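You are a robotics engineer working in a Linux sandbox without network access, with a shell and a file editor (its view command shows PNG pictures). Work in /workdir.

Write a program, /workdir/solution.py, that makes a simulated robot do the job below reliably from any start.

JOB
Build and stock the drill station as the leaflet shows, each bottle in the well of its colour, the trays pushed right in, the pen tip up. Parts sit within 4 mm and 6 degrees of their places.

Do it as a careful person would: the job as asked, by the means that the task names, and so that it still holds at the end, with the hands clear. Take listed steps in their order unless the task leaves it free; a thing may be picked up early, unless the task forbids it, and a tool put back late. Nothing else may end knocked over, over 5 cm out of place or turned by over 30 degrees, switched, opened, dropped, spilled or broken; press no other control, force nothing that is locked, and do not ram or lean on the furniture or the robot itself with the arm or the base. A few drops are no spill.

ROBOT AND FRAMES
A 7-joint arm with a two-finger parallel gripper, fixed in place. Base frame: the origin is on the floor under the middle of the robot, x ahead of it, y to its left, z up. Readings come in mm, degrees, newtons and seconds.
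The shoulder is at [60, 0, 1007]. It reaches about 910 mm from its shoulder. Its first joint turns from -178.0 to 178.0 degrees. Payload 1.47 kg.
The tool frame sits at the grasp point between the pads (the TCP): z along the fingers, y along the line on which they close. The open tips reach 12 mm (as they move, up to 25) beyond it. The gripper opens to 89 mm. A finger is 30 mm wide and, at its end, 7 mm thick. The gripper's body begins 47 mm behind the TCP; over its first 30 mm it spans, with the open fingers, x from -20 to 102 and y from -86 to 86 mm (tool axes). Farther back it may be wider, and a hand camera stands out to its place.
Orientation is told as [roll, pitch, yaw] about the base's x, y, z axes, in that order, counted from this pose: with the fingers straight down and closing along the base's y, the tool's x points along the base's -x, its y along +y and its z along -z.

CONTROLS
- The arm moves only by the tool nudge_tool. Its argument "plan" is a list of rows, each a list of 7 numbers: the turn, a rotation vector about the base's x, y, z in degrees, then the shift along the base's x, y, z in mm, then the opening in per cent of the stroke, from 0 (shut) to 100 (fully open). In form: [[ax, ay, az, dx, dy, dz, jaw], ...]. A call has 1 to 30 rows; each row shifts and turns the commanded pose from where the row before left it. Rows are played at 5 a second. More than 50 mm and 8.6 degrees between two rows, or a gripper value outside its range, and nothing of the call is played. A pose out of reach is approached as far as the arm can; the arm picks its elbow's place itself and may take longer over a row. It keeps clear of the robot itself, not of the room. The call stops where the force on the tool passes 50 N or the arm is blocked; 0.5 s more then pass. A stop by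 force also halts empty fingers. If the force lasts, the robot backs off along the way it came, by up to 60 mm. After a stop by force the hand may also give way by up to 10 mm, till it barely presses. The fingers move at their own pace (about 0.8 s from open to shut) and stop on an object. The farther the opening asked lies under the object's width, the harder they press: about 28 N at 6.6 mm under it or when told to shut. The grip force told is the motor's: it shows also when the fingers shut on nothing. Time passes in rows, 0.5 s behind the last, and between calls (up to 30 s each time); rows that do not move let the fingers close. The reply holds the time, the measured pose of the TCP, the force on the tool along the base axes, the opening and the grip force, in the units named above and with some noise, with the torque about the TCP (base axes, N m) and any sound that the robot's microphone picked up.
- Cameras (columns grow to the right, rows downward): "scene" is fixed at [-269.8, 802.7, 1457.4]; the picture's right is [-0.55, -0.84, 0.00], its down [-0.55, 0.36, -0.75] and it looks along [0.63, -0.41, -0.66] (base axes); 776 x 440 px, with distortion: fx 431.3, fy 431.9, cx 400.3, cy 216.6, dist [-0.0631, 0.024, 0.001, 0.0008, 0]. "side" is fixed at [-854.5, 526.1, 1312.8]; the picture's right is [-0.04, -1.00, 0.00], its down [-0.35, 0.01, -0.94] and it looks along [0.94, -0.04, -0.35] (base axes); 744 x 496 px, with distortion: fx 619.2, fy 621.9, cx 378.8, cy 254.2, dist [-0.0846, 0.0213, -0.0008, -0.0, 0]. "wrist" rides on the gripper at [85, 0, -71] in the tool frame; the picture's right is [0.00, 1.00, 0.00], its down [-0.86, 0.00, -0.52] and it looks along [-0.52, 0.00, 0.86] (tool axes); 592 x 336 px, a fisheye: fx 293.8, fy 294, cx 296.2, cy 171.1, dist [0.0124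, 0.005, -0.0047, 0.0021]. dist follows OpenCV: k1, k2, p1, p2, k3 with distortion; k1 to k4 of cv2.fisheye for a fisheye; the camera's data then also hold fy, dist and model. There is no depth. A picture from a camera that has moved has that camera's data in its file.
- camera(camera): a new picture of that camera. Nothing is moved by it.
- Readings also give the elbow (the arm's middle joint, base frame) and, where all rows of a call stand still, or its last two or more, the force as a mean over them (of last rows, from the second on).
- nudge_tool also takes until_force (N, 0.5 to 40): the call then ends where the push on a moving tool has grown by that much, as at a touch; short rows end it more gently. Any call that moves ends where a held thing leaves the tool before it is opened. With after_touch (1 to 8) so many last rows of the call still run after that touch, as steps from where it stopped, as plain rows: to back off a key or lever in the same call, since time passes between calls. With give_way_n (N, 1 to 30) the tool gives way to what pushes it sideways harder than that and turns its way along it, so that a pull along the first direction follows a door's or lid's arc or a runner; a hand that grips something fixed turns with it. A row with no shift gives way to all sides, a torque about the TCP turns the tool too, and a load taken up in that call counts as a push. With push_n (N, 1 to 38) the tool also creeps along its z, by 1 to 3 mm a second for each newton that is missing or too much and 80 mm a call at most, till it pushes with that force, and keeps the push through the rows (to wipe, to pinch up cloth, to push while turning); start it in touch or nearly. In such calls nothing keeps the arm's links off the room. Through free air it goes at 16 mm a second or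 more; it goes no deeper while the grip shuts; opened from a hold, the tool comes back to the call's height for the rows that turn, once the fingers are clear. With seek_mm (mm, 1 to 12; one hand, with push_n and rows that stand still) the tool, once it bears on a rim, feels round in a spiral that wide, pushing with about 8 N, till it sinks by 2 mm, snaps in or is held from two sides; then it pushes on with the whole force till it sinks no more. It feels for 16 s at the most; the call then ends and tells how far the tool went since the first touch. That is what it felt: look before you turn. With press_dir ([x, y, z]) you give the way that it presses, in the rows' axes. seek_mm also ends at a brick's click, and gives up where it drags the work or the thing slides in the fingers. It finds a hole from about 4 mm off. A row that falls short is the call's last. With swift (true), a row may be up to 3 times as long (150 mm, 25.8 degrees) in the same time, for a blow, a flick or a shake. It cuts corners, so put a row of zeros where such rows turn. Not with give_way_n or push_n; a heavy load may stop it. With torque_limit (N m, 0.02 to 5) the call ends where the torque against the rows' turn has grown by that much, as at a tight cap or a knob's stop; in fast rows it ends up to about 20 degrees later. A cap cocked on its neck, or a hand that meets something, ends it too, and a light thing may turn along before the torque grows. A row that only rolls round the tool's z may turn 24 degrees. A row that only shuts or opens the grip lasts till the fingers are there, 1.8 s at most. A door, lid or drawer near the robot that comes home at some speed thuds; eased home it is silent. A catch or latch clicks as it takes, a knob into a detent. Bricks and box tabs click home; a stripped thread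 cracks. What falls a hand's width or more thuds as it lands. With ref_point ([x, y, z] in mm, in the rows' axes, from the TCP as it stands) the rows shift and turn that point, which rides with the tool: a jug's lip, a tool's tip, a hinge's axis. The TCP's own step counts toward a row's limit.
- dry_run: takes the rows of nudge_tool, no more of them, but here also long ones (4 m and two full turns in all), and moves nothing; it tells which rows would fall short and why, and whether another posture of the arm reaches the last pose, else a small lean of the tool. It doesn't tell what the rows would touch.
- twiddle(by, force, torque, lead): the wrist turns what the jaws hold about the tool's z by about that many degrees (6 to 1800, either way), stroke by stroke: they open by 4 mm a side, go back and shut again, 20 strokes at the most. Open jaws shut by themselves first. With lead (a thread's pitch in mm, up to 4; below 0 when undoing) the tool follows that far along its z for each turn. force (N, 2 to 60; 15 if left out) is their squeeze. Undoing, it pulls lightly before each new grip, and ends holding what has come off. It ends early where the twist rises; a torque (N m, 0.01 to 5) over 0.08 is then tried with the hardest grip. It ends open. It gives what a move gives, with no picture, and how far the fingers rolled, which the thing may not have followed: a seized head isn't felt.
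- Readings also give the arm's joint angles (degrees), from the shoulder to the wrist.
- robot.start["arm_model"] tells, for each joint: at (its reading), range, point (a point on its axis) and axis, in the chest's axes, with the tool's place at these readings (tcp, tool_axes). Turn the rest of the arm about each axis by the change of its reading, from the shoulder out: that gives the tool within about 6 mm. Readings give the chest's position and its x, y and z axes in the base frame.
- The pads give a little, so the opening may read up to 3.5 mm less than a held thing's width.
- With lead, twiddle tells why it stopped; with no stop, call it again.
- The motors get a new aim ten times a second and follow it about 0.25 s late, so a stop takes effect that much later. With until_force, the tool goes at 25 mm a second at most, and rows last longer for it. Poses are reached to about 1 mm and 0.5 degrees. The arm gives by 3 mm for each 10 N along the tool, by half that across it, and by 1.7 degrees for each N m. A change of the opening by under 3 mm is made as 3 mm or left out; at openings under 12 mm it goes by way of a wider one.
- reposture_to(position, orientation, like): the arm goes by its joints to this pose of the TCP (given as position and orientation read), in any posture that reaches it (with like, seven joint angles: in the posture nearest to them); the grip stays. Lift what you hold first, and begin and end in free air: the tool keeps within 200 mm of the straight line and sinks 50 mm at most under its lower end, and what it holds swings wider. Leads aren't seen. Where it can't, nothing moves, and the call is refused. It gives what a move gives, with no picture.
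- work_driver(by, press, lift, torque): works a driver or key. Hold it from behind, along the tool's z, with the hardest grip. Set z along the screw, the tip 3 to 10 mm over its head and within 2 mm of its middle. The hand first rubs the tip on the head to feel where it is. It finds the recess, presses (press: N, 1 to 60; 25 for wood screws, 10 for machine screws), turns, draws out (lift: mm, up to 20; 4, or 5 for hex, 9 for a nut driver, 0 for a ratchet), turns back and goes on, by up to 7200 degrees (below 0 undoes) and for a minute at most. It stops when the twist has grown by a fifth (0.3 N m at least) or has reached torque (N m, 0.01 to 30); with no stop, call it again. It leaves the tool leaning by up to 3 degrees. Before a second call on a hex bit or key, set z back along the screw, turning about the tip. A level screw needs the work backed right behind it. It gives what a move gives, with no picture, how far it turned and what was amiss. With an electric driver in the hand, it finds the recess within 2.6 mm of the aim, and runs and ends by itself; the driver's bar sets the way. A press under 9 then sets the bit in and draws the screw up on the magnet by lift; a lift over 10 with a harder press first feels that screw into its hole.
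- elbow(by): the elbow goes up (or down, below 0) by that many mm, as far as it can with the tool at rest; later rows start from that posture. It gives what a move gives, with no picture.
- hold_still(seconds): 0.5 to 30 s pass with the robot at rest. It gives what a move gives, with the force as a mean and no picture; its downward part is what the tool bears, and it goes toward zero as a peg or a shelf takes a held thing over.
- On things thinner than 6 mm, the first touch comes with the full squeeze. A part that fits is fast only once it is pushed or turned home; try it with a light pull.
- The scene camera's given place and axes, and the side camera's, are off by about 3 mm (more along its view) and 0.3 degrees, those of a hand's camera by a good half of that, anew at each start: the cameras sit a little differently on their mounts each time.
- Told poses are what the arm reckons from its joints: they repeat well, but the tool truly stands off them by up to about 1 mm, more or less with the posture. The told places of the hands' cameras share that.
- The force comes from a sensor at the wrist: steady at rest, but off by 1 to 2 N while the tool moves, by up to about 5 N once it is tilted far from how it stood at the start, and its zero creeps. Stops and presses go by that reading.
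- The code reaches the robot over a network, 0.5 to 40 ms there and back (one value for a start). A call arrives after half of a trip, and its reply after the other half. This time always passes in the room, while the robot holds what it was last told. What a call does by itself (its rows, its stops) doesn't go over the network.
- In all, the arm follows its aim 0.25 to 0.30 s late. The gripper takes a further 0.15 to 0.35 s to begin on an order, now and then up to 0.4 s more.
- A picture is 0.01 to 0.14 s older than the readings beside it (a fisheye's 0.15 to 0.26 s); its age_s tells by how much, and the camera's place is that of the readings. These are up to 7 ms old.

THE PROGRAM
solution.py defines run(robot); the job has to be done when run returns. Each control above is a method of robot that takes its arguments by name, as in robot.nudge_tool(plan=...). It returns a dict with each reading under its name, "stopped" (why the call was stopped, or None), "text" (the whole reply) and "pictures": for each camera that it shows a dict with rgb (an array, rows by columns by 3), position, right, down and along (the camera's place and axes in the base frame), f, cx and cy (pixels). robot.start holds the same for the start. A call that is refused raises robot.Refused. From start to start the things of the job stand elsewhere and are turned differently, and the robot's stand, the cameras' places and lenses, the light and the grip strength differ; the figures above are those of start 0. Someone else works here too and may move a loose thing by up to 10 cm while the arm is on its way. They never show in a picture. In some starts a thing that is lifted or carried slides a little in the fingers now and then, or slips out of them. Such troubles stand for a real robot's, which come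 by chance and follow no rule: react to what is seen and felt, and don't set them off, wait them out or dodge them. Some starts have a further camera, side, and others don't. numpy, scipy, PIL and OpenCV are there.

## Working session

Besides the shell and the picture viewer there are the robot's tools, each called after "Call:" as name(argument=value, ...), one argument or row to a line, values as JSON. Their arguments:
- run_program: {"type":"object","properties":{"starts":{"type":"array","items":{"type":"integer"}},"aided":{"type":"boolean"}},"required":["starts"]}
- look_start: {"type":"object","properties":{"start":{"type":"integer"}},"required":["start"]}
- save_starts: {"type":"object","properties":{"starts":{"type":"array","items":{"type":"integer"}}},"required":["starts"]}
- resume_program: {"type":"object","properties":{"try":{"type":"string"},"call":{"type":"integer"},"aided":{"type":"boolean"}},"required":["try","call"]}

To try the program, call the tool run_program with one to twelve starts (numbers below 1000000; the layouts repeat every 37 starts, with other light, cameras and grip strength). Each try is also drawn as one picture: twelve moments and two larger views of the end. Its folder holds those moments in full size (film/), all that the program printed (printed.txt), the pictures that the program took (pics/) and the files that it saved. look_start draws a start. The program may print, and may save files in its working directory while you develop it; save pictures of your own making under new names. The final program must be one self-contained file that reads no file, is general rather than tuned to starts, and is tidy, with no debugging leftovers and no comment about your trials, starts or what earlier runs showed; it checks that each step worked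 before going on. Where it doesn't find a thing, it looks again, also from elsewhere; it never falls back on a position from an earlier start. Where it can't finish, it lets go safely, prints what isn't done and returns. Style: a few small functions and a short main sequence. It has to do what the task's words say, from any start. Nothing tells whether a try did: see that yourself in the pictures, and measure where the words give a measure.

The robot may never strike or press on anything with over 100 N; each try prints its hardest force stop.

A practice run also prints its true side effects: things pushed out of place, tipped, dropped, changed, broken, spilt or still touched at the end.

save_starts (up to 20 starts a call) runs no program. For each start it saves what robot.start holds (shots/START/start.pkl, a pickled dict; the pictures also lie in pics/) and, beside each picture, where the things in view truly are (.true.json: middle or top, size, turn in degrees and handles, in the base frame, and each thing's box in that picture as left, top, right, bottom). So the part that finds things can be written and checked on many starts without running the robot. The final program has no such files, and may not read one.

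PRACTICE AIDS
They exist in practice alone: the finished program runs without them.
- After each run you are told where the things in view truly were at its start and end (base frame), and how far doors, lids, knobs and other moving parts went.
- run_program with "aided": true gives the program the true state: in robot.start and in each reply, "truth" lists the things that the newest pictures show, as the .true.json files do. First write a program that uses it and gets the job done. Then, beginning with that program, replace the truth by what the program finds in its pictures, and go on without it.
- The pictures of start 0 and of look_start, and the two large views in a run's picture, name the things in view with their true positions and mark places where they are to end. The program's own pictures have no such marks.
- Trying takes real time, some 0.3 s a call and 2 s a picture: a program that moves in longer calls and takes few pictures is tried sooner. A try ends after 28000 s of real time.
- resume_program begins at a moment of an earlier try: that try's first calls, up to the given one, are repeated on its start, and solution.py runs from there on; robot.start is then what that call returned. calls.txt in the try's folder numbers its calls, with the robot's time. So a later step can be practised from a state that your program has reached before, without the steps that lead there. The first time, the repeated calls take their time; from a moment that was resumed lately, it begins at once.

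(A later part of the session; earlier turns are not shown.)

```bash
cd /workdir; wc -l src/*.py; cat src/a_geo.py src/b_parts.py src/c_see.py
```

```text
  152 src/a_geo.py
  152 src/b_parts.py
  279 src/c_see.py
  167 src/d_arm.py
  231 src/e_bench.py
  152 src/f_plan.py
  261 src/g_job.py
  105 src/z_debug.py
 1499 total
"""Builds and stocks the drill station.

Lengths are in mm, angles in degrees, forces in newtons; a pose is a 4x4 matrix.
Every part is a handful of convex solids. The same model serves to find the part
in the pictures, to measure how it sits in the fingers and to keep the hand clear of it.
"""
from dataclasses import dataclass, field
from functools import lru_cache
from itertools import chain, product

import cv2
import numpy as np
from numpy.linalg import inv, norm
from scipy.spatial import ConvexHull
from scipy.spatial.transform import Rotation


class Setback(Exception):
    """A step did not work out."""


class Barred(Setback):
    """The arm cannot go that way."""


# ---------------------------------------------------------------- geometry

def shift(x=0.0, y=0.0, z=0.0):
    pose = np.eye(4)
    pose[:3, 3] = x, y, z
    return pose


def turn(x=0.0, y=0.0, z=0.0):
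    """The pose for a rotation vector."""
    pose = np.eye(4)
    pose[:3, :3] = cv2.Rodrigues(np.radians([x, y, z], dtype=float))[0]
    return pose


def twist(step):
    return shift(*step[:3]) @ turn(*step[3:])


def carry(pose, points):
    return points @ pose[:3, :3].T + pose[:3, 3]


def unit(vectors):
    return vectors / (norm(vectors, axis=-1, keepdims=True) + 1e-12)


def difference(start, end):
    """The shift and the rotation vector that lead from one pose to another."""
    rotation = Rotation.from_matrix(end[:3, :3] @ start[:3, :3].T)
    return end[:3, 3] - start[:3, 3], rotation.as_rotvec(degrees=True)


def angle(a, b):
    return np.degrees(np.arccos(np.clip(unit(a) @ unit(b), -1, 1)))


class Solid:
    """A convex piece of a thing, with points strung along its edges."""

    def __init__(self, corners, colour=None, plain=1.0):
        corners = np.array(corners, float)
        hull = ConvexHull(corners)
        self.colour, self.corners = colour, corners
        self.plain = plain      # how plainly its edges show; clear plastic hardly does
        self.centre = (corners.min(0) + corners.max(0)) / 2
        self.radius = norm(corners - self.centre, axis=1).max()
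        self.planes = np.unique(hull.equations.round(5), axis=0)
        rows = []
        for face, corner in np.ndindex(hull.neighbors.shape):
            other = hull.neighbors[face, corner]
            planes = hull.equations[[face, other]]
            a, b = corners[np.delete(hull.simplices[face], corner)]
            if other > face and planes[0, :3] @ planes[1, :3] < 0.9999 and norm(b - a) > 0.5:
                count = 1 if norm(b - a) < 5.9 else min(int(3 + norm(b - a) / 4), 40)
                for share in (np.arange(count) + 0.5) / count:
                    rows.append(np.r_[a + share * (b - a), unit(b - a), planes.ravel()])
        self.points, self.tangents, *self.faces = np.split(np.array(rows), [3, 6, 10], axis=1)
        self.probes = np.vstack([self.points, corners, corners.mean(0)])

    def showing(self, eye, up):
        """Which edge points the eye sees plainly: the rim of the lit top, and the outline."""
        facing = np.array([face @ np.r_[eye, 1] > 0 for face in self.faces])
        rising = np.array([face[:, :3] @ up for face in self.faces])
        rim = (facing & (rising > 0.8) & (rising[::-1] < 0.6)).any(0)
        rays = self.points - eye
        wall = np.ptp(self.corners @ up) * abs(unit(np.cross(rays, self.tangents)) @ up) / norm(rays, axis=1)
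        return rim | (facing[0] != facing[1]) & ((rising.min(0) > -0.8) | (wall > 0.02))

    def gap(self, points):
        """How near the nearest of the points comes; below zero inside."""
        return (points @ self.planes[:, :3].T + self.planes[:, 3]).max(1).min()

    def crossing(self, eye, points):
        """Where the rays enter the solid (1 is at the point); inf where they miss."""
        rate = (points - eye) @ self.planes[:, :3].T + 1e-9
        at = -(self.planes @ np.r_[eye, 1] + 0.3) / rate
        enter = np.where(rate < 0, at, 0).max(1)
        return np.where(enter < np.where(rate > 0, at, np.inf).min(1), enter, np.inf)


def prism(outline, zs, colour=None):
    return Solid([(x, y, z) for x, y in outline for z in zs], colour)


def box(xs, ys, zs, colour=None):
    return prism(product(xs, ys), zs, colour)


def circle(radius, x=0.0, y=0.0, count=None):
    count = count or (24 if radius > 8 else 12)
    turns = np.arange(count) * 2 * np.pi / count
    return np.c_[x + radius * np.cos(turns), y + radius * np.sin(turns)]


def turned(profile, colour=None, plain=1.0):
    """A round solid from pairs of radius and height."""
    return Solid([(x, y, z) for radius, z in profile for x, y in circle(radius)], colour, plain)


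def span(width, middle=0.0):
    return middle - width / 2, middle + width / 2


def film(z):
    """The heights of a marking that lies on a face at z."""
    return z - 0.01, z


def clearance(these, those):
    """The least gap between two lists of (solid, pose), 30 at the most."""
    if not these or not those:
        return 30.0
    centres = [np.array([carry(pose, solid.centre) for solid, pose in group]) for group in (these, those)]
    radii = [np.array([solid.radius for solid, _ in group]) for group in (these, those)]
    apart = norm(centres[0][:, None] - centres[1], axis=2) - radii[0][:, None] - radii[1]
    least = 30.0
    for i, j in zip(*np.unravel_index(np.argsort(apart, axis=None), apart.shape)):
        if apart[i, j] >= least or least < 0:
            break
        (a, pose_a), (b, pose_b) = these[i], those[j]
        a_in_b = inv(pose_b) @ pose_a
        if b.gap(carry(a_in_b, a.centre)[None]) - a.radius < least:
            least = min(least, b.gap(carry(a_in_b, a.probes)), a.gap(carry(inv(a_in_b), b.probes)))
    return least


# ---------------------------------------------------------------- the kit
# The station's frame lies in the middle of the base's top face: x runs along
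# the base, y from the open front of the tower to its back.

BASE_HEIGHT, MAT, WELL_DEPTH, TAB = 22.0, 6.0, 16.0, 13.0
WELLS = {"red": (-121, 2), "orange": (-76, 2), "yellow": (76, 2), "green": (121, 2),
         "teal": (-121, -43), "blue": (-76, -43), "purple": (76, -43), "pink": (121, -43)}
TOWER_Y, SIDE_X, BACK_Y, TOWER_HEIGHT = -8.0, 33.0, 45.0, 93.5
RAIL_TOPS = {"blue": 10.0, "pink": 31.0, "yellow": 52.0, "teal": 73.0}
PEN_HOLE = (98, 44)
DOWN = np.diag([-1.0, 1.0, -1.0, 1.0])      # the tool's pose at zero orientation


@dataclass(eq=False)
class Grip:
    tool: np.ndarray    # the tool's pose in the part's frame
    width: float
    cost: float = 0.0


@dataclass(eq=False)
class Part:
    name: str
    solids: list                                # its main body comes first
    rests: list                                 # the ways it can stand or lie on the table
    marks: list = field(default_factory=list)   # holes and rims: seen, but no obstacle
    period: int = 360                           # it looks the same after this turn about its z; 0 if round
    grips: list = field(default_factory=list)
    slots: tuple = ()                           # where along the rack it may stand
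    pose: np.ndarray = None                     # None while it is not known
    last_seen: np.ndarray = None                # the point near which it was lost

    def lose(self, near=None):
        self.pose, self.last_seen = None, carry(self.pose, self.middle) if near is None else near
        return self

    @property
    def corners(self):
        return np.vstack([piece.corners for piece in self.solids + self.marks])

    @property
    def middle(self):
        return (self.corners.min(0) + self.corners.max(0)) / 2

    def end_for_end(self, pose):
        centre = carry(pose, self.solids[0].centre if self.period else self.middle)
        return shift(*centre) @ turn(z=180) @ shift(*-centre) @ pose

    def placed(self, pose=None):
        return [(solid, self.pose if pose is None else pose) for solid in self.solids]


def tip_reach(opening):
    """How far the finger tips stand beyond the TCP."""
    return np.sqrt(55 ** 2 - (opening / 2 - 9.035) ** 2) - 30.04


def pinches(frame, width, tilt, depth=0.0, aside=0.0, cost=0.0):
    """Grips that close along the frame's y, tilted about it, with the camera on either side.

    The tips reach depth beyond the frame's origin and stand aside along their own edge.
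    """
    fingers = frame @ turn(y=tilt) @ shift(aside, 0, tip_reach(width) - depth)
    return [Grip(fingers @ turn(z=spin) @ DOWN, width, cost) for spin in (0, 180)]


def all_round(z, width, tilt, **how):
    return [grip for spin in range(0, 360 if tilt else 180, 15)
            for grip in pinches(shift(z=z) @ turn(z=spin), width, tilt, **how)]


def sine(degrees):
    return abs(np.sin(np.radians(degrees)))


def base_part():
    marks = [prism(circle(19.1, *at), film(0), colour) for colour, at in WELLS.items()]
    marks += [prism(circle(14.3, *at), film(0)) for at in WELLS.values()]
    marks += [box(span(8.3, x), span(70.5, TOWER_Y), film(0)) for x in (-SIDE_X, SIDE_X)]
    marks += [box(span(40.5), span(6.35, BACK_Y), film(0)), prism(circle(4.6, *PEN_HOLE), film(0))]
    return Part("base", [box(span(286), span(130), (-BASE_HEIGHT, 0))], [shift(z=BASE_HEIGHT)], marks)


def rack_part():
    return Part("rack", [box(span(230), span(90), (MAT - BASE_HEIGHT, 0), "wood")], [shift(z=BASE_HEIGHT)], period=180)


def leaflet_part():
    sheet = Solid(carry(turn(x=-29), box(span(420), (0, 2), (0, 297)).corners), "white")
    stand = Solid(np.vstack([sheet.corners, sheet.corners * (1, 1, 0)]) + (0, 1, 0), plain=0)
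    return Part("leaflet", [sheet, stand], [shift(z=8)])


def bottle_part(colour):
    solids = [turned([(11.8, 1), (11.8, 35.5)], colour, plain=0.25), turned([(14.3, 39.3), (14.3, 50.4)], colour)]
    glass = turned([(13.3, 0), (13.3, 39.3)], plain=0.15)
    grips = [grip for tilt, z, depth in ((0, 36, 0), (15, 36, 0), (30, 36, 0), (45, 36, 0), (55, 37, 3), (70, 38, 6),
                                         (90, 40, 6), (110, 46, 5), (130, 50, 1))
             for grip in all_round(z, 28.6, tilt, depth=depth)]
    grips += [grip for spin in range(0, 360, 15) for aside in (-6, 0, 6)
              for grip in pinches(shift(z=25.4) @ turn(z=spin) @ turn(x=90), 50.7, 0, 2, aside, cost=3)]
    return Part(colour + " bottle", solids, [shift(z=MAT - 1), shift(z=14) @ turn(y=90)], [glass], 0, grips)


def side_part(name):
    solids = [box(span(8), span(96), (0, TOWER_HEIGHT), "wood"),
              box(span(8), span(49.6), (TOWER_HEIGHT, TOWER_HEIGHT + 8), "wood"),
              box(span(8), span(70), (-TAB, 0), "wood")]
    solids += [box((4, 10), span(96), (top - 2.5, top), "dark") for top in RAIL_TOPS.values()]
    grips = [grip for tilt in range(-40, 41, 10) for grip in pinches(shift(z=78 + 15 * sine(tilt)) @ turn(z=90), 8, tilt)]
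    return Part(name, solids, [shift(z=BASE_HEIGHT)], grips=grips, slots=(30, 90))


def back_part():
    solids = [box(span(56), span(6), (0, 92), "wood"), box(span(40), span(6), (-TAB, 0), "wood")]
    grips = [grip for tilt in range(-40, 41, 10) for grip in pinches(shift(z=77 + 10 * sine(tilt)), 6, tilt)]
    return Part("back", solids, [shift(z=BASE_HEIGHT)], period=180, grips=grips, slots=(40,))


def roof_part():
    solids = [box(span(94), span(100), (0, 8), "wood"), turned([(22, 8), (22, 20)])]
    marks = [box(span(9.4, x), span(51.6), film(8)) for x in (-SIDE_X, SIDE_X)] + [prism(circle(17.4), film(20))]
    grips = all_round(10.5, 44, 0) + all_round(13, 44, 20, aside=-7, cost=1)
    return Part("roof", solids, [shift(z=MAT)], marks, 180, grips)


def tray_part(colour):
    """Its frame lies under the middle of its far end."""
    outer, inner = ([(side * x, y) for x, y in half for side in (-1, 1)] for half in (
        [(28, -96), (28, -4.7), (23.3, 0)], [(25, -93), (25, -6), (22, -3)]))
    solids = [prism(outer, (0, 11.7), colour), box(span(13.8), (-120, -96), (0, 11), colour)]
    grips = [grip for tilt, y in ((0, -128), (15, -127), (25, -121), (32, -118), (40, -117))
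             for grip in pinches(shift(0, y, 1.5) @ turn(z=-90), 13.8, tilt, aside=-15)]
    grips += [grip for tilt in (-15, -30) for grip in pinches(shift(0, -99, 1.5) @ turn(z=-90), 13.8, tilt, aside=15)]
    grips += [grip for tilt in (-25, 0, 25) for grip in pinches(shift(0, -52, 7) @ turn(z=90), 56, tilt, aside=-tilt / 4, cost=1)]
    return Part(colour + " tray", solids, [shift(z=MAT - 1)], [prism(inner, film(11.7))], grips=grips)


def pen_part():
    solids = [turned([(5.1, 37), (6.6, 40.3), (6.6, 66.5), (5.1, 73)], "dark"), turned([(4.6, -10.5), (4.6, 37)], "orange"),
              turned([(5.1, 73), (1.4, 90.5)], "orange"), turned([(0.9, 90.5), (0.9, 98)])]
    grips = [grip for tilt in (0, 15, 30, 45) for grip in all_round(46, 13.4, tilt)]
    return Part("pen", solids, [shift(z=BASE_HEIGHT)], period=0, grips=grips, slots=(100,))


def pot_part():
    grips = all_round(15, 32.4, 0) + all_round(17, 32.4, 20, aside=-8, cost=1)
    grips += [grip for tilt in (0, 20, 40) for grip in all_round(12, 32.4, tilt, cost=1)]
    return Part("wax pot", [turned([(16.2, 0), (16.2, 23.7)])], [shift(z=MAT - 1)],
                [prism(circle(11.9), film(23.7), "wax")], 0, grips)


# ---------------------------------------------------------------- seeing

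# hue, how far it may stray, least and most saturation
COLOURS = {"red": (0, 9, 0.4, 1), "orange": (23, 7, 0.5, 1), "yellow": (52, 14, 0.42, 1), "green": (128, 20, 0.2, 1),
           "teal": (177, 18, 0.15, 1), "blue": (227, 18, 0.22, 1), "purple": (280, 20, 0.2, 1),
           "pink": (339, 20, 0.17, 0.56), "wood": (36, 12, 0.2, 1), "wax": (6, 11, 0.3, 1)}


class View:
    """One picture with its camera."""

    def __init__(self, picture, hand=()):
        self.lens, self.hand = picture, list(hand)
        self.rgb = cv2.GaussianBlur(picture["rgb"].astype(np.float32), (0, 0), 0.7)
        self.tones = 150 * np.log(self.rgb + 50)     # edges in the shade count as much as those in the light
        self.told = shift(*picture["position"])
        self.told[:3, :3] = np.transpose([picture[axis] for axis in ("right", "down", "along")])
        self.correct(np.eye(4), np.ones(3))

    def correct(self, mount, balance):
        """Takes in how the camera truly sits on its mount, and its colour cast."""
        self.pose, self.balance, self.likeness = self.told @ mount, balance, {}

    def project(self, points, pose=None):
        x, y, z = np.moveaxis(carry(inv(self.pose if pose is None else pose), points), -1, 0)
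        k, radius = self.lens["dist"], np.hypot(x, y) + 1e-9
        if self.lens["model"] == "fisheye":
            off = np.arctan2(radius, z)
            scale = off * np.polyval([*k[::-1], 1], off ** 2) / radius
        else:
            z = np.maximum(z, radius / 2)
            scale = np.polyval([k[4], k[1], k[0], 1], (radius / z) ** 2) / z
        return np.stack([self.lens["f"] * x * scale + self.lens["cx"],
                         self.lens["fy"] * y * scale + self.lens["cy"]], -1)

    def contains(self, pixels):
        margin = np.minimum(pixels, np.array(self.rgb.shape[1::-1]) - 1 - pixels)
        return (margin.min(-1) > 3) & (margin.sum(-1) > 30)

    def colour(self, name):
        """How well each pixel has the colour, from 0 to 1."""
        if name not in self.likeness:
            hue, saturation, value = cv2.split(cv2.cvtColor(self.rgb * np.float32(self.balance), cv2.COLOR_RGB2HSV))
            if name == "dark":
                match = np.clip((95 - value) / 30, 0, 1)
            elif name == "white":
                match = np.clip((value - 110) / 40, 0, 1) * np.clip((0.25 - saturation) / 0.1, 0, 1)
            else:
                middle, stray, least, most = COLOURS[name]
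                stray = stray * np.clip(60 / (value + 1), 1, 2.5)       # hues are unsure in the shade
                match = (np.clip(2.5 - 2 * abs((hue - middle + 180) % 360 - 180) / stray, 0, 1)
                         * np.clip(np.minimum(saturation - least, most - saturation) / 0.1 + 0.5, 0, 1))
            self.likeness[name] = match
        return self.likeness[name]


def sample(image, pixels):
    pixels = np.float32(pixels)
    return cv2.remap(image, pixels[..., 0], pixels[..., 1], cv2.INTER_LINEAR, borderMode=cv2.BORDER_REPLICATE)


def hidden(eye, points, solids):
    """Which points have one of the (solid, pose) between them and the eye."""
    rays, found = unit(points - eye), np.zeros(len(points), bool)
    for solid, pose in solids:
        near = norm(np.cross(rays, carry(pose, solid.centre) - eye), axis=1) < solid.radius
        if near.any():
            into = inv(pose)
            found[near] |= solid.crossing(carry(into, eye), carry(into, points[near])) < 1
    return found


def outline(part, pose, eye):
    """Points on the outlines that the part shows to the eye: place, tangent and which piece."""
    eye, pieces = carry(inv(pose), eye), part.solids + part.marks
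    rows = []
    for index, piece in enumerate(pieces):
        chosen = piece.showing(eye, pose[2, :3]) & (piece.plain > 0)
        points, tangents = piece.points[chosen], piece.tangents[chosen]
        shown = np.ones(len(points), bool)
        for solid in part.solids:
            merges = solid is not piece and solid.colour and (solid.colour, solid.plain) == (piece.colour, piece.plain)
            shown &= solid.crossing(eye, points) >= (np.inf if merges else 1)
        rows.append(np.c_[points, tangents, np.full(len(points), index)][shown])
    rows = np.vstack(rows)
    return rows[:, :3], rows[:, 3:6], rows[:, 6].astype(int)


class Trace:
    """A part's outline in one view, matched to the edges found within reach (pixels) of it."""

    def __init__(self, view, part, pose, scene, reach):
        eye, self.view, self.pieces = view.pose[:3, 3], view, part.solids + part.marks
        points, tangents, index = outline(part, pose, eye)
        pixels = view.project(carry(pose, points))
        keep = view.contains(pixels)
        keep[keep] = ~hidden(eye, carry(pose, points[keep]), view.hand + scene)
        self.points, self.index, self.pixels = points[keep], index[keep], pixels[keep]
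        along = unit(view.project(carry(pose, self.points + 0.1 * tangents[keep])) - self.pixels)
        centres = view.project(carry(pose, np.array([piece.centre for piece in self.pieces])))
        across = along[:, ::-1] * [-1, 1]
        self.outward = across * np.sign(((self.pixels - centres[self.index]) * across).sum(1, keepdims=True))
        self.grain = np.maximum(0.6 * view.lens["f"] / norm(carry(pose, self.points) - eye, axis=1), 1)
        self.plain = np.array([piece.plain for piece in self.pieces])[self.index]
        self.offset, self.strength = self.search(along, reach) if keep.any() else (np.zeros(0),) * 2
        self.weight = self.strength * self.plain

    def search(self, along, reach):
        steps = np.arange(-reach - 1, reach + 1.1, 0.5)
        outward, along = (way[:, None] * self.grain[:, None, None] for way in (self.outward, along))
        line = self.pixels[:, None] + steps[:, None] * outward
        left, right = (sample(self.view.tones, line + side * along) for side in (-0.7, 0.7))
        across = norm((left + right)[:, 2:] - (left + right)[:, :-2], axis=2) / 2
        askew = norm(left - right, axis=2)[:, 1:-1] / 1.4
        before, middle, after = across[:, :-2], across[:, 1:-1], across[:, 2:]
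        peak = (middle >= before) & (middle > after) & (middle > 3) & (askew[:, 1:-1] < 0.6 * middle)
        merit = peak * np.sqrt(middle) * np.exp(-0.5 * (steps[2:-2] / reach) ** 2)
        best = np.arange(len(merit)), merit.argmax(1)
        bend = np.minimum(before[best] - 2 * middle[best] + after[best], -1e-6)
        fine = np.clip((before[best] - after[best]) / bend / 4, -0.25, 0.25)
        return steps[2:-2][best[1]] + fine, peak[best] * np.minimum(middle[best] / 10, 1)

    def errors(self, pose, camera=None):
        moved = self.view.project(carry(pose, self.points), camera) - self.pixels
        return (moved * self.outward).sum(1) / self.grain - self.offset

    def support(self):
        """For each point, from 0 to 1: an edge lies right there, with the right colour inside."""
        support = np.sqrt(self.strength) * np.clip(2 - abs(self.offset) / 0.7, 0, 1)
        inside = (self.pixels - 1.8 * self.grain[:, None] * self.outward)[None]
        for index in set(self.index):
            if self.pieces[index].colour:
                match = sample(self.view.colour(self.pieces[index].colour), inside)[0]
                support = np.where(self.index == index, support * (0.2 + 0.8 * match), support)
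        return support


def score_of(match):
    return match[1]


def robust_step(errors, weight, values, spread, scale):
    """One robust least-squares step on values that are expected within spread of zero."""
    now = errors(values)
    slopes = np.transpose([(errors(values + 0.01 * step) - now) / 0.01 for step in np.eye(len(values))])
    prior, change = (2 / np.array(spread)) ** 2, np.zeros(len(values))
    for _ in range(6):
        trust = weight / (1 + ((now + slopes @ change) / scale) ** 2)
        change = -np.linalg.solve(slopes.T @ (trust[:, None] * slopes) + np.diag(prior),
                                  slopes.T @ (trust * now) + prior * values)
    return values + change


def fit(part, guess, views, scene, spread, pivot=None, reaches=(5, 3, 2, 1.5)):
    """Draws the part's outline onto the pictures' edges; returns the pose and how well it agrees.

    spread tells how far it may shift along and turn about the pivot's axes.
    """
    pivot = shift(*carry(guess, part.middle)) if pivot is None else pivot
    relative, values = inv(pivot) @ guess, np.zeros(6)

    def errors(step):
        pose = pivot @ twist(step) @ relative
        return np.concatenate([trace.errors(pose) for trace in traces])

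    for reach in reaches:
        traces = [Trace(view, part, pivot @ twist(values) @ relative, scene, reach) for view in views]
        weight = np.concatenate([trace.weight for trace in traces])
        values = robust_step(errors, weight, values, spread, reach / 4)
    pose = pivot @ twist(values) @ relative
    return pose, agreement(part, pose, views, scene)


def best_fit(part, guesses, views, scene, spread, enough):
    """The best fit from several guesses, which are tried till one agrees well enough."""
    best = None, -1.0
    for guess in guesses:
        best = max(best, fit(part, guess, views, scene, spread), key=score_of)
        if best[1] > enough:
            break
    return best


def around(pose, radius):
    return [pose] + [pose @ shift(x, y) for x, y in circle(radius, count=6)]


def settle(part, guess, views, scene, spread, margin, reaches=(5, 3, 2, 1.5)):
    """Fits a part at rest: level, unless it agrees better by a margin when it is let lie askew."""
    level = fit(part, guess, views, scene, (*spread, 0.01, 0.01, 15), reaches=reaches)
    askew = fit(part, level[0], views, scene, (10, 10, 10, 15, 15, 15), reaches=reaches)
    return askew if askew[1] > level[1] + margin and 3 < angle(askew[0][2, :3], level[0][2, :3]) < 25 else level


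def agreement(part, pose, views, scene):
    traces = [Trace(view, part, pose, scene, 1.5) for view in views]
    return sum(trace.support() @ trace.plain for trace in traces) / max(sum(trace.plain.sum() for trace in traces), 20)


def evidence(views, points, colours):
    """Edge directions (as doubled angles) and colours that the views show on a level grid."""
    edges, seen = np.zeros(points.shape[:2], np.complex64), np.zeros(points.shape[:2], np.float32)
    tints = {colour: np.zeros_like(seen) for colour in colours}
    for view in views:
        pixels, eye = view.project(points), view.pose[:3, 3]
        coarse = points[::4, ::4]
        covered = hidden(eye, coarse.reshape(-1, 3), view.hand).reshape(coarse.shape[:2])
        covered = cv2.resize(np.float32(covered), seen.shape[::-1]) > 0
        weight = np.float32((view.contains(pixels) & ~covered) * unit(eye - points)[..., 2].clip(0) ** 2)
        image = cv2.GaussianBlur(sample(view.rgb, pixels), (0, 0), 0.6)
        slope = (cv2.Sobel(image, -1, 1, 0) + 1j * cv2.Sobel(image, -1, 0, 1)) / 8
        edges += weight * (slope ** 2).sum(2) / ((abs(slope) ** 2).sum(2) + 60)
        for colour in colours:
            tints[colour] += weight * sample(view.colour(colour), pixels)
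        seen += weight
    return edges / (seen + 0.3), {colour: tint / (seen + 0.3) for colour, tint in tints.items()}


def candidates(part, rest, views, area, size, cell):
    """Poses of a resting part within a level area (its frame and half sizes), the likeliest first."""
    pieces, rest = part.solids + part.marks, shift(*-carry(rest, part.middle)[:2]) @ rest
    points, tangents, index = outline(part, rest, np.array([0, 0, 1e5]))
    every = slice(None, None, 1 + len(points) // 120)
    points, tangents, index = carry(rest, points[every]), tangents[every] @ rest[:3, :3].T, index[every]
    places, normals = points[:, :2] @ [1, 1j], tangents[:, :2] @ [1j, -1]
    inward = carry(rest, np.array([pieces[i].centre for i in index]))[:, :2] @ [1, 1j] - places
    normals = -normals * np.sign((normals * inward.conj()).real)
    rim = int(abs(places).max() / cell) + 4
    xs, ys = (cell * np.arange(-int(half / cell) - rim, int(half / cell) + rim + 1) for half in size)
    levels = points[:, 2].max() - 4 * cell * np.round((points[:, 2].max() - points[:, 2]) / (4 * cell))
    colours = {piece.colour for piece in pieces} - {None, "wood", "dark"}
    maps = {z: evidence(views, carry(area, np.dstack(np.broadcast_arrays(xs, ys[:, None], z))), colours)
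            for z in set(levels)}

    def window(image, at):
        column, row = rim + round(at.real / cell), rim + round(at.imag / cell)
        return image[row:row + len(ys) - 2 * rim, column:column + len(xs) - 2 * rim]

    period = part.period if rest[2, 2] > 0.9 else 360
    best = heading = np.zeros((len(ys) - 2 * rim, len(xs) - 2 * rim), np.float32)
    for yaw in np.arange(0, max(period, 1), np.degrees(1.6 / rim)):
        spin, score = np.exp(1j * np.radians(yaw)), np.zeros_like(best)
        for at, normal, z, i in zip(places * spin, normals * spin, levels, index):
            edges, tints = maps[z]
            score += (window(edges, at) * np.complex64(normal.conj() ** 2)).real
            if pieces[i].colour in tints:
                tint = tints[pieces[i].colour]
                score += window(tint, at - 1.5 * cell * normal) - 0.7 * window(tint, at + 2.5 * cell * normal)
        heading, best = np.where(score > best, yaw, heading), np.maximum(score, best)
    rows, columns = np.nonzero((best == cv2.dilate(best, np.ones((5, 5)))) & (best > 0))
    order = np.argsort(-best[rows, columns])[:40]
    return [area @ shift(xs[rim + c], ys[rim + r]) @ turn(z=heading[r, c]) @ rest
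            for r, c in zip(rows[order], columns[order])]


def calibrate(base, views):
    """Measures the base's pose, and the hand camera's seat on its mount, from several views of the base."""
    start, values, traces = base.pose, np.zeros(12), []
    for view in views:
        pose, _ = best_fit(base, around(start, 6) + around(start, 12)[1:], [view], [], (20, 20, 10, 1, 1, 3), 0.85)
        traces.append(Trace(view, base, pose, [], 1.5))

    def errors(step):
        pose, mount = start @ twist(step[:6]), twist(step[6:])
        return np.concatenate([trace.errors(pose, trace.view.told @ mount) for trace in traces])

    weight = np.concatenate([trace.weight for trace in traces])
    for scale in (8, 4, 2):
        values = robust_step(errors, weight, values, [30, 30, 30, 0.01, 0.01, 30] + [3] * 3 + [0.17] * 3, scale)
    return start @ twist(values[:6]), twist(values[6:])


def colour_cast(base, views):
    """The gains that turn the base's plain middle grey."""
    spots = carry(base.pose, np.c_[circle(18, 0, TOWER_Y), np.zeros(24)])
    grey = np.mean([sample(view.rgb, view.project(spots)[None])[0] for view in views], (0, 1))
    return grey.mean() / grey
```

```bash
cd /workdir; cat src/d_arm.py src/e_bench.py
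```

```text
# ---------------------------------------------------------------- the arm

STROKE = 89.0
CAMERA = np.array([85.0, 0.0, -71.0])
GAZE = unit(np.array([-0.4, 0.0, 0.92]))    # the middle of what the fingers leave free of the picture
LINK = box(span(96), span(96), span(96))
MARGINS = (9, 9, 9, 2, 9, 9, 9)             # how far each joint is to keep from the ends of its range


@lru_cache(maxsize=None)
def hand_solids(opening):
    """The fingers (six solids), the gripper's body, the camera and the wrist in the tool frame."""
    pad, tip = opening / 2, tip_reach(opening)
    profiles = [[(0, 0), (7, 0), (7, -10), (0, -10)], [(0, -10), (7, -10), (13, -16), (13, -36), (0, -36)],
                [(0, -36), (14, -36), (48, -62), (48, -76), (0, -76)]]
    fingers = [Solid([(x, side * (pad + y), tip + z) for y, z in profile for x in span(30)])
               for profile in profiles for side in (-1, 1)]
    body = Solid([(x * half, y, z) for half, z in ((25, -44), (40, -100), (43, -250))
                  for x, y in product((-1, 1), span(100))])
    camera = Solid(carry(shift(96, 0, -82) @ turn(y=-31), box(span(44), span(46), span(44)).corners))
    return fingers + [body, box((-60, -30), span(40), (-125, -73)), box((24, 90), span(36), (-105, -60)), camera]


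def hand_at(tool, opening):
    return [(solid, tool) for solid in hand_solids(round(min(max(opening, 0), STROKE)))]


class Arm:
    """The robot's controls, its last readings and its kinematics."""

    def __init__(self, robot):
        model, chest = robot.start["arm_model"], np.array(robot.start["chest position"])
        self.robot, self.jaw = robot, STROKE
        self.zero, self.limits = np.array(model["at"]), np.array(model["range"])
        self.pivots, self.axes = np.array(model["point"]) + chest, unit(np.array(model["axis"]))
        self.end = shift(*(model["tcp"] + chest))
        self.end[:3, :3] = Rotation.from_matrix(np.transpose(model["tool_axes"])).as_matrix()
        self.shoulder = self.pivots[1]
        self.note(robot.start)

    def note(self, reply, aim=None):
        """Takes in a reply; aim is the pose that the call was to end at."""
        self.tool = shift(*reply["position"])
        self.tool[:3, :3] = Rotation.from_euler("xyz", reply["orientation"], degrees=True).as_matrix() @ DOWN[:3, :3]
        self.joints, self.opening = np.array(reply["joint angles"]), reply["gripper_width"]
        stopped = reply.get("stopped")
        arrived = aim is not None and not stopped and norm(aim[:3, 3] - self.tool[:3, 3]) < 8
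        self.aim = aim if arrived else self.tool
        return stopped

    def forward(self, joints):
        """The tool's pose, and a point on each joint's axis and its direction."""
        moved, pivots, axes = np.eye(4), [], []
        for pivot, axis, degrees in zip(self.pivots, self.axes, joints - self.zero):
            pivots.append(carry(moved, pivot))
            axes.append(moved[:3, :3] @ axis)
            link = turn(*axis * degrees)
            link[:3, 3] = pivot - link[:3, :3] @ pivot
            moved = moved @ link
        return moved @ self.end, np.array(pivots), np.array(axes)

    def bearing(self, point):
        return np.degrees(np.arctan2(*(point - self.shoulder)[1::-1]))

    def roll(self, tool):
        """About where the last joint stands at this pose when the elbow is up."""
        upright = turn(z=-self.bearing(tool[:3, 3])) @ tool
        return -np.degrees(np.arctan2(upright[1, 0] + upright[0, 1], upright[0, 0] - upright[1, 1]))

    def postures(self, tool):
        """First guesses for solve: the elbow up with the wrist straight, or flipped over either way."""
        roll = self.roll(tool)
        wrists = [(0, 55, roll)] + [(flip, -30, (roll - flip + 180) % 360 - 180) for flip in (140, -140)]
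        wrists += [(0, 55, -np.sign(roll) * 170)] * bool(abs(roll) > 160)
        return [np.array([self.bearing(tool[:3, 3]), 15, 0, 110, *wrist]) for wrist in wrists]

    def within_reach(self, tool):
        return norm(carry(tool, np.array([0, 0, -247])) - self.shoulder) < 715

    def follow(self, tools, joints):
        """The postures in which the arm passes through these poses, or None."""
        track = [joints]
        for tool in tools:
            track.append(self.solve(tool, track[-1]))
            if track[-1] is None:
                return None
        return track[1:]

    def solve(self, tool, joints):
        """Joint angles for a pose near the given ones, well within the arm's ranges and reach, or None."""
        low, high = self.limits.T
        for count in range(40):
            now, pivots, axes = self.forward(joints)
            offset, rotation = difference(now, tool)
            error = np.r_[offset / 300, np.radians(rotation)]
            slopes = np.vstack([np.cross(axes, now[:3, 3] - pivots).T / 300, axes.T])
            relief = np.radians(np.clip(joints, low + 32, high - 32) - joints) * (count < 25)
            step = relief + slopes.T @ np.linalg.solve(slopes @ slopes.T + 1e-4 * np.eye(6), error - slopes @ relief)
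            if abs(error).max() < 1e-3 and abs(step).max() < 0.01:
                if abs(joints[0] - self.bearing(pivots[5])) > 90:       # the same posture with the shoulder turned round
                    joints = np.r_[joints[0] % 360 - 180, -joints[1], joints[2] % 360 - 180, joints[3:]]
                easy = norm(pivots[5] - self.shoulder) < 640 and pivots[3, 2] > self.shoulder[2]
                return joints if easy and (np.minimum(joints - low, high - joints) > MARGINS).all() else None
            joints = joints + np.degrees(step) * min(1, 0.4 / abs(step).max())
        return None

    def strain(self, joints):
        """A cost that grows as the arm nears the ends of its ranges and of its reach, or stretches its wrist."""
        slack = np.minimum(joints - self.limits[:, 0], self.limits[:, 1] - joints)
        reach = norm(self.forward(joints)[1][5] - self.shoulder)
        shortfalls = np.r_[45 - slack, reach - 590, 18 - abs(joints[5])]
        return shortfalls.clip(0).sum() / 10 + abs(joints[4]) / 100

    def links(self, joints):
        pivots = self.forward(joints)[1]
        return [(LINK, shift(*(pivots[5] + share * (pivots[3] - pivots[5])))) for share in (0, 0.3)]

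    def swing(self, joints, tool=None, halvings=4):
        """Goes by the joints to a posture. A step that the robot refuses is made in halves, a short one straight."""
        tool = self.forward(joints)[0] if tool is None else tool
        orientation = Rotation.from_matrix((tool @ DOWN)[:3, :3]).as_euler("xyz", degrees=True)
        try:
            return self.note(self.robot.reposture_to(position=tool[:3, 3].tolist(), orientation=orientation.tolist(),
                                                     like=joints.tolist()), tool)
        except self.robot.Refused:
            if abs(joints - self.joints).max() < 12:
                return self.glide(tool)
            if not halvings:
                raise Barred("the robot finds no way to a posture") from None
            return self.swing((self.joints + joints) / 2, None, halvings - 1) or self.swing(joints, tool, halvings - 1)

    def nudge(self, count, aim, offset=(0, 0, 0), rotation=(0, 0, 0), **options):
        row = [*np.divide(rotation, count).tolist(), *np.divide(offset, count).tolist(), 100 * self.jaw / STROKE]
        return self.note(self.robot.nudge_tool(plan=[row] * count, **options), aim)

    def glide(self, tool, stride=25.0, **options):
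        """Goes straight to a pose, stride mm a row; tells why it stopped short, if it did."""
        offset, rotation = difference(self.aim, tool)
        count = min(int(max(norm(offset) / stride, norm(rotation) / 6)) + 1, 30)
        return self.nudge(count, tool, offset, rotation, **options)

    def advance(self, offset, stride=25.0, **options):
        return self.glide(shift(*offset) @ self.aim, stride, **options)

    def rest(self):
        """Waits till the arm stands still."""
        for _ in range(6):
            before = self.tool
            self.nudge(1, self.aim)
            if norm(self.tool[:3, 3] - before[:3, 3]) < 0.5:
                return

    def align(self, tool):
        """Goes to a pose and works off what the joints fall short of it."""
        self.glide(tool)
        if norm(self.tool[:3, 3] - tool[:3, 3]) > 1.5:
            self.rest()
        for _ in range(3):
            offset, rotation = difference(self.tool, self.aim)
            if norm(offset) > 0.6:
                self.nudge(1, self.aim, 0.7 * offset, 0.5 * rotation)

    def grip(self, opening):
        self.jaw = min(opening, STROKE)
        self.nudge(1, self.aim)


# ---------------------------------------------------------------- the bench: what is where

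SEEN, CONFIRMED = 0.42, 0.24            # the agreement from which a part counts as found; as still there
LOOSE_HEIGHT = 58.0                     # loose things stand no higher over the table
TABLE_DROP = 267.0                      # about how far the table lies under the shoulder
TABLE = box(span(2400), span(2400), (-200, 0))
WALLS = [box(span(200, end * 700), span(1600), (0, 800)) for end in (-1, 1)]     # the table may end at a wall
COLUMN = turned([(60, -600), (60, 60)])
UP = np.array([0.0, 0.0, 1.0])
# where on the table to look (from the base's middle), from how far, and the hand's spin and lean
SURVEY_LOOKS = (((-330, -30, 390, 0, 15), (-400, -40, 330, 70, 10), (340, -10, 400, 0, 15), (390, -40, 340, -70, 10),
                 (290, 50, 330, 0, 25)),
                ((-300, 60, 420, 40, 25), (-330, -130, 380, -30, 10), (330, -130, 380, 30, 10), (330, 80, 400, -40, 25)))
# the same from where a part was lost, with the half width of the area to search
SEARCH_LOOKS = ((150, ((0, 0, 330, 0, 20), (0, 0, 300, 60, 5))),
                (220, ((0, 0, 300, -60, 5), (0, -90, 380, 0, 0))),
                (420, ((-230, 0, 400, 0, 20), (230, 0, 400, 0, 20), (-230, 0, 350, 60, 5), (230, 0, 350, -60, 5))))


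class Bench:
    """The arm, and what it knows of the things on the table."""

    def __init__(self, robot):
        self.arm, self.base, self.rack = Arm(robot), base_part(), rack_part()
        self.things, self.mount, self.balance = [self.base], np.eye(4), np.ones(3)
        self.held = self.hold = None    # the part in the fingers and its pose in the tool frame
        self.fitted = []                # the parts that are in their seats
        self.shunned = []               # the room that the wrist was bound for when the arm met something

    @property
    def table(self):
        return self.base.pose @ shift(z=-BASE_HEIGHT)

    def scene(self, *without):
        return [piece for thing in self.things if thing.pose is not None and thing not in without + (self.held,)
                for piece in thing.placed()]

    def obstacles(self, *without, headroom=0.0):
        square = self.table
        if self.rack.pose is not None:  # it stands squarer on the table than the base does
            square[:3, :3] = self.rack.pose[:3, :3]
        room = [(TABLE, self.table @ shift(z=headroom)), (COLUMN, shift(*self.arm.shoulder))]
        return self.scene(*without) + room + [(wall, square) for wall in WALLS] + self.shunned

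    def load(self, tool):
        return self.held.placed(tool @ self.hold) if self.held else []

    def snap(self):
        self.arm.rest()                 # the picture lags behind the arm
        picture = self.arm.robot.camera(camera="wrist")["pictures"]["wrist"]
        view = View(picture, hand_at(self.arm.tool, self.arm.opening)[:6])
        view.correct(self.mount, self.balance)
        return view

    def route(self, end):
        """Postures that lead to the end clear of everything, the arm raised no more than need be."""
        arm, obstacles = self.arm, self.obstacles(headroom=LOOSE_HEIGHT)

        def room(joints):
            tool = arm.forward(joints)[0]
            return clearance(hand_at(tool, arm.opening) + arm.links(joints) + self.load(tool), obstacles)

        def free(a, b):
            count = int(abs(b - a) @ [0.5, 0.5, 0.3, 0.4, 0.2, 0.2, 0.1]) + 3
            return all(room(joints) > margin for joints in np.linspace(a, b, count)[1:])

        def raised(joints, share):
            crane = np.r_[arm.bearing(arm.forward(joints)[1][5]), -5, 0, 80, joints[4:]]
            return joints + share * (crane - joints)

        start = arm.joints
        margin = min(15, room(start) - 3, room(end) - 3)
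        ways = [[]] + [way for share in (0.15, 0.3, 0.5, 0.75, 1)
                       for way in ([raised((start + end) / 2, share)], [raised(start, share), raised(end, share)])]
        for way in ways:
            legs = list(zip([start] + way, way + [end]))
            if all(free(*leg) for leg in legs):
                return [joints for a, b in legs
                        for joints in np.linspace(a, b, 2 + int(abs(b - a)[[0, 4, 5]].max() / 75))[1:]]
        raise Barred("no free way")

    def swing(self, joints, tool=None):
        stopped = self.arm.swing(joints, tool)
        if stopped and not (self.held and self.arm.opening < 2.5):
            self.shunned += self.arm.links(joints)[:1]
        self.check(stopped)

    def travel(self, tool, joints):
        """Goes to a posture; where the way is barred, straight up first and straight down at the end."""
        arm = self.arm
        for lift in (0, 80, 160):
            high = shift(z=lift) @ tool
            end = arm.solve(high, joints) if lift else None
            try:
                for via in self.route(joints if end is None else end)[:-1]:
                    self.swing(via)
                if end is None:
                    return self.swing(joints, tool)
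                self.swing(end, high)
                return self.check(arm.glide(tool))
            except Barred:
                self.check(arm.advance(80 * UP * (arm.tool[2, 3] < arm.shoulder[2] + 100)))
        raise Setback("the arm finds no way")

    def check(self, stopped):
        """Raises if the load is gone or a move in free air was stopped."""
        if self.held and self.arm.opening < 2.5:
            raise Setback(f"the {self.held.name} slipped out of the fingers")
        if stopped:
            raise Setback(f"a move was stopped: {stopped}")

    def look(self, point, distance, spin=0, lean=20):
        """Views of a point: one, or none if it is out of reach. Spin 0 has the base's length across the picture."""
        arm = self.arm
        bearing, heading = arm.bearing(point), np.degrees(np.arctan2(*self.base.pose[1::-1, 1]))
        for tilt in sorted(range(0, 56, 5), key=lambda tilt: abs(tilt - lean)):
            tool = turn(z=bearing) @ turn(y=-tilt) @ turn(z=heading - bearing + spin + 180) @ DOWN
            tool[:3, 3] = point - tool[:3, :3] @ (CAMERA + distance * GAZE)
            joints = arm.solve(tool, arm.postures(tool)[0])
            if joints is not None and clearance(hand_at(tool, arm.opening) + arm.links(joints),
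                                                self.obstacles(headroom=LOOSE_HEIGHT)) > 20:
                self.travel(tool, joints)
                return [self.snap()]
        return []

    def search(self, part, views, area, size, cell=2.0):
        """Finds a part in the rack or within an area of the table; its pose is None if it is not seen there."""
        scene = self.scene(part)
        reaches = (5, 3, 2, 1.5) if cell < 5 else (10, 6, 4, 2)

        def vacant(pose):
            return clearance(part.placed(pose)[:1], scene) > -2.5

        def best(guesses, rise):
            found = [settle(part, guess, views, scene, (5 * cell, 5 * cell, rise), 0.04, reaches) for guess in guesses]
            found += [settle(part, part.end_for_end(pose), views, scene, (5 * cell, 5 * cell, rise), 0.04, reaches)
                      for pose, _ in sorted(found, key=score_of)[-2:]]
            return max([entry for entry in found if vacant(entry[0])] + [(None, SEEN)], key=score_of)[0]

        def grounded(pose):
            height = carry(inv(self.table) @ pose, part.corners)[:, 2].min()
            above = min(height, height - MAT, key=abs)
            if above > 4:
                return pose
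            return fit(part, shift(z=-above) @ pose, views, scene, (8, 8, 0.01, 0.01, 0.01, 5))[0]

        slots = [] if self.rack.pose is None else [self.rack.pose @ shift(end * slot) @ turn(z=spin)
                                                   for slot in part.slots for end in (-1, 1) for spin in (0, 180)]
        pose = best(filter(vacant, slots), 0.5)
        if pose is None:
            pose = best((guess for rest in part.rests for guess in
                         list(filter(vacant, candidates(part, rest, views, area, size, cell)))[:int(2 * cell)]), 5 * cell)
            pose = grounded(pose) if pose is not None and cell < 4 else pose
        part.pose = pose
        return pose is not None


def measure_base(bench):
    """Measures the base and the hand camera from close by; returns the views, or none if the base is not there."""
    base = bench.base
    views = [view for how in ((330, 0, 20), (270, 90, 0), (270, -90, 0), (260, 0, 0))
             for view in bench.look(base.pose[:3, 3], *how)]
    if len(views) < 2:
        return []
    base.pose, _ = fit(base, base.pose, views[:1], [], (30, 30, 10, 0.01, 0.01, 10), reaches=(12, 8, 5))
    base.pose, mount = calibrate(base, views)
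    for view in views:
        view.correct(mount, np.ones(3))
    if agreement(base, base.pose, views, []) < 0.6:
        return []
    bench.mount, bench.balance = mount, colour_cast(base, views)
    for view in views:
        view.correct(bench.mount, bench.balance)
    return views


def find_base(bench, views):
    """Finds the base in these views or, failing that, by looking round; returns close views of it."""
    base, foot = bench.base, shift(*bench.arm.shoulder) @ shift(z=-TABLE_DROP)
    for bearing in (30, -10, 70, 30):
        if bench.search(base, views, foot @ shift(400), (450, 800), cell=4.0):
            close = measure_base(bench)
            if close:
                return close
        base.pose = foot @ turn(z=bearing) @ shift(450, 0, BASE_HEIGHT) @ turn(z=-90)
        views = [view for view in views if view.hand] + bench.look(base.pose[:3, 3], 450)
    raise Setback("the base was not found")


def survey(bench, parts):
    """Finds the base, the leaflet behind it, and the rack and the parts on both sides of it."""
    first = [View(picture) for picture in bench.arm.robot.start["pictures"].values()]
    views, leaflet = find_base(bench, first), leaflet_part()
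    fixed = [view for view in first if view.lens["model"] != "fisheye"]
    for view in fixed:
        view.correct(np.eye(4), colour_cast(bench.base, [view]))
    things = sorted([bench.rack] + parts, key=lambda thing: -thing.solids[0].radius)
    bench.things += [leaflet] + things
    bench.search(leaflet, fixed + views, bench.table @ shift(0, 280), (450, 200), cell=6.0)
    for looks in SURVEY_LOOKS:
        views += [view for x, y, *how in looks for view in bench.look(carry(bench.table, np.array([x, y, 0])), *how)]
        missing = [thing for thing in things if thing.pose is None]
        if all([bench.search(thing, views, bench.table @ shift(0, -40), (620, 240)) for thing in missing]):
            return


def track_base(bench, views, lost=False):
    """Brings the base's pose, and that of all that stands in it, up to date; tells whether it was seen."""
    base, before = bench.base, bench.base.pose
    scene, guesses = bench.scene(base) + bench.load(bench.arm.tool), around(before, 6)
    if lost:
        scene, guesses = [], candidates(base, base.rests[0], views, bench.table, (130, 130), 3)[:6]
    pose, score = best_fit(base, guesses, views, scene, (4, 4, 0.3, 0.01, 0.01, 2), 0.6)
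    if score > SEEN:
        for thing in bench.fitted + [base]:
            thing.pose = pose @ inv(before) @ thing.pose
    return score > SEEN


def find_again(bench, part):
    """Looks for a part whose place is not known: where it was lost first, then further off."""
    views, near = [], bench.table[:3, 3] if part.last_seen is None else part.last_seen
    area = shift(*near[:2] - bench.table[:2, 3]) @ bench.table
    for size, looks in SEARCH_LOOKS:
        views += [view for x, y, *how in looks for view in bench.look(carry(area, np.array([x, y, 0])), *how)]
        if views and bench.search(part, views, area, (size, min(size, 280))):
            return True
    print(f"the {part.name} was not found")
    return False
```

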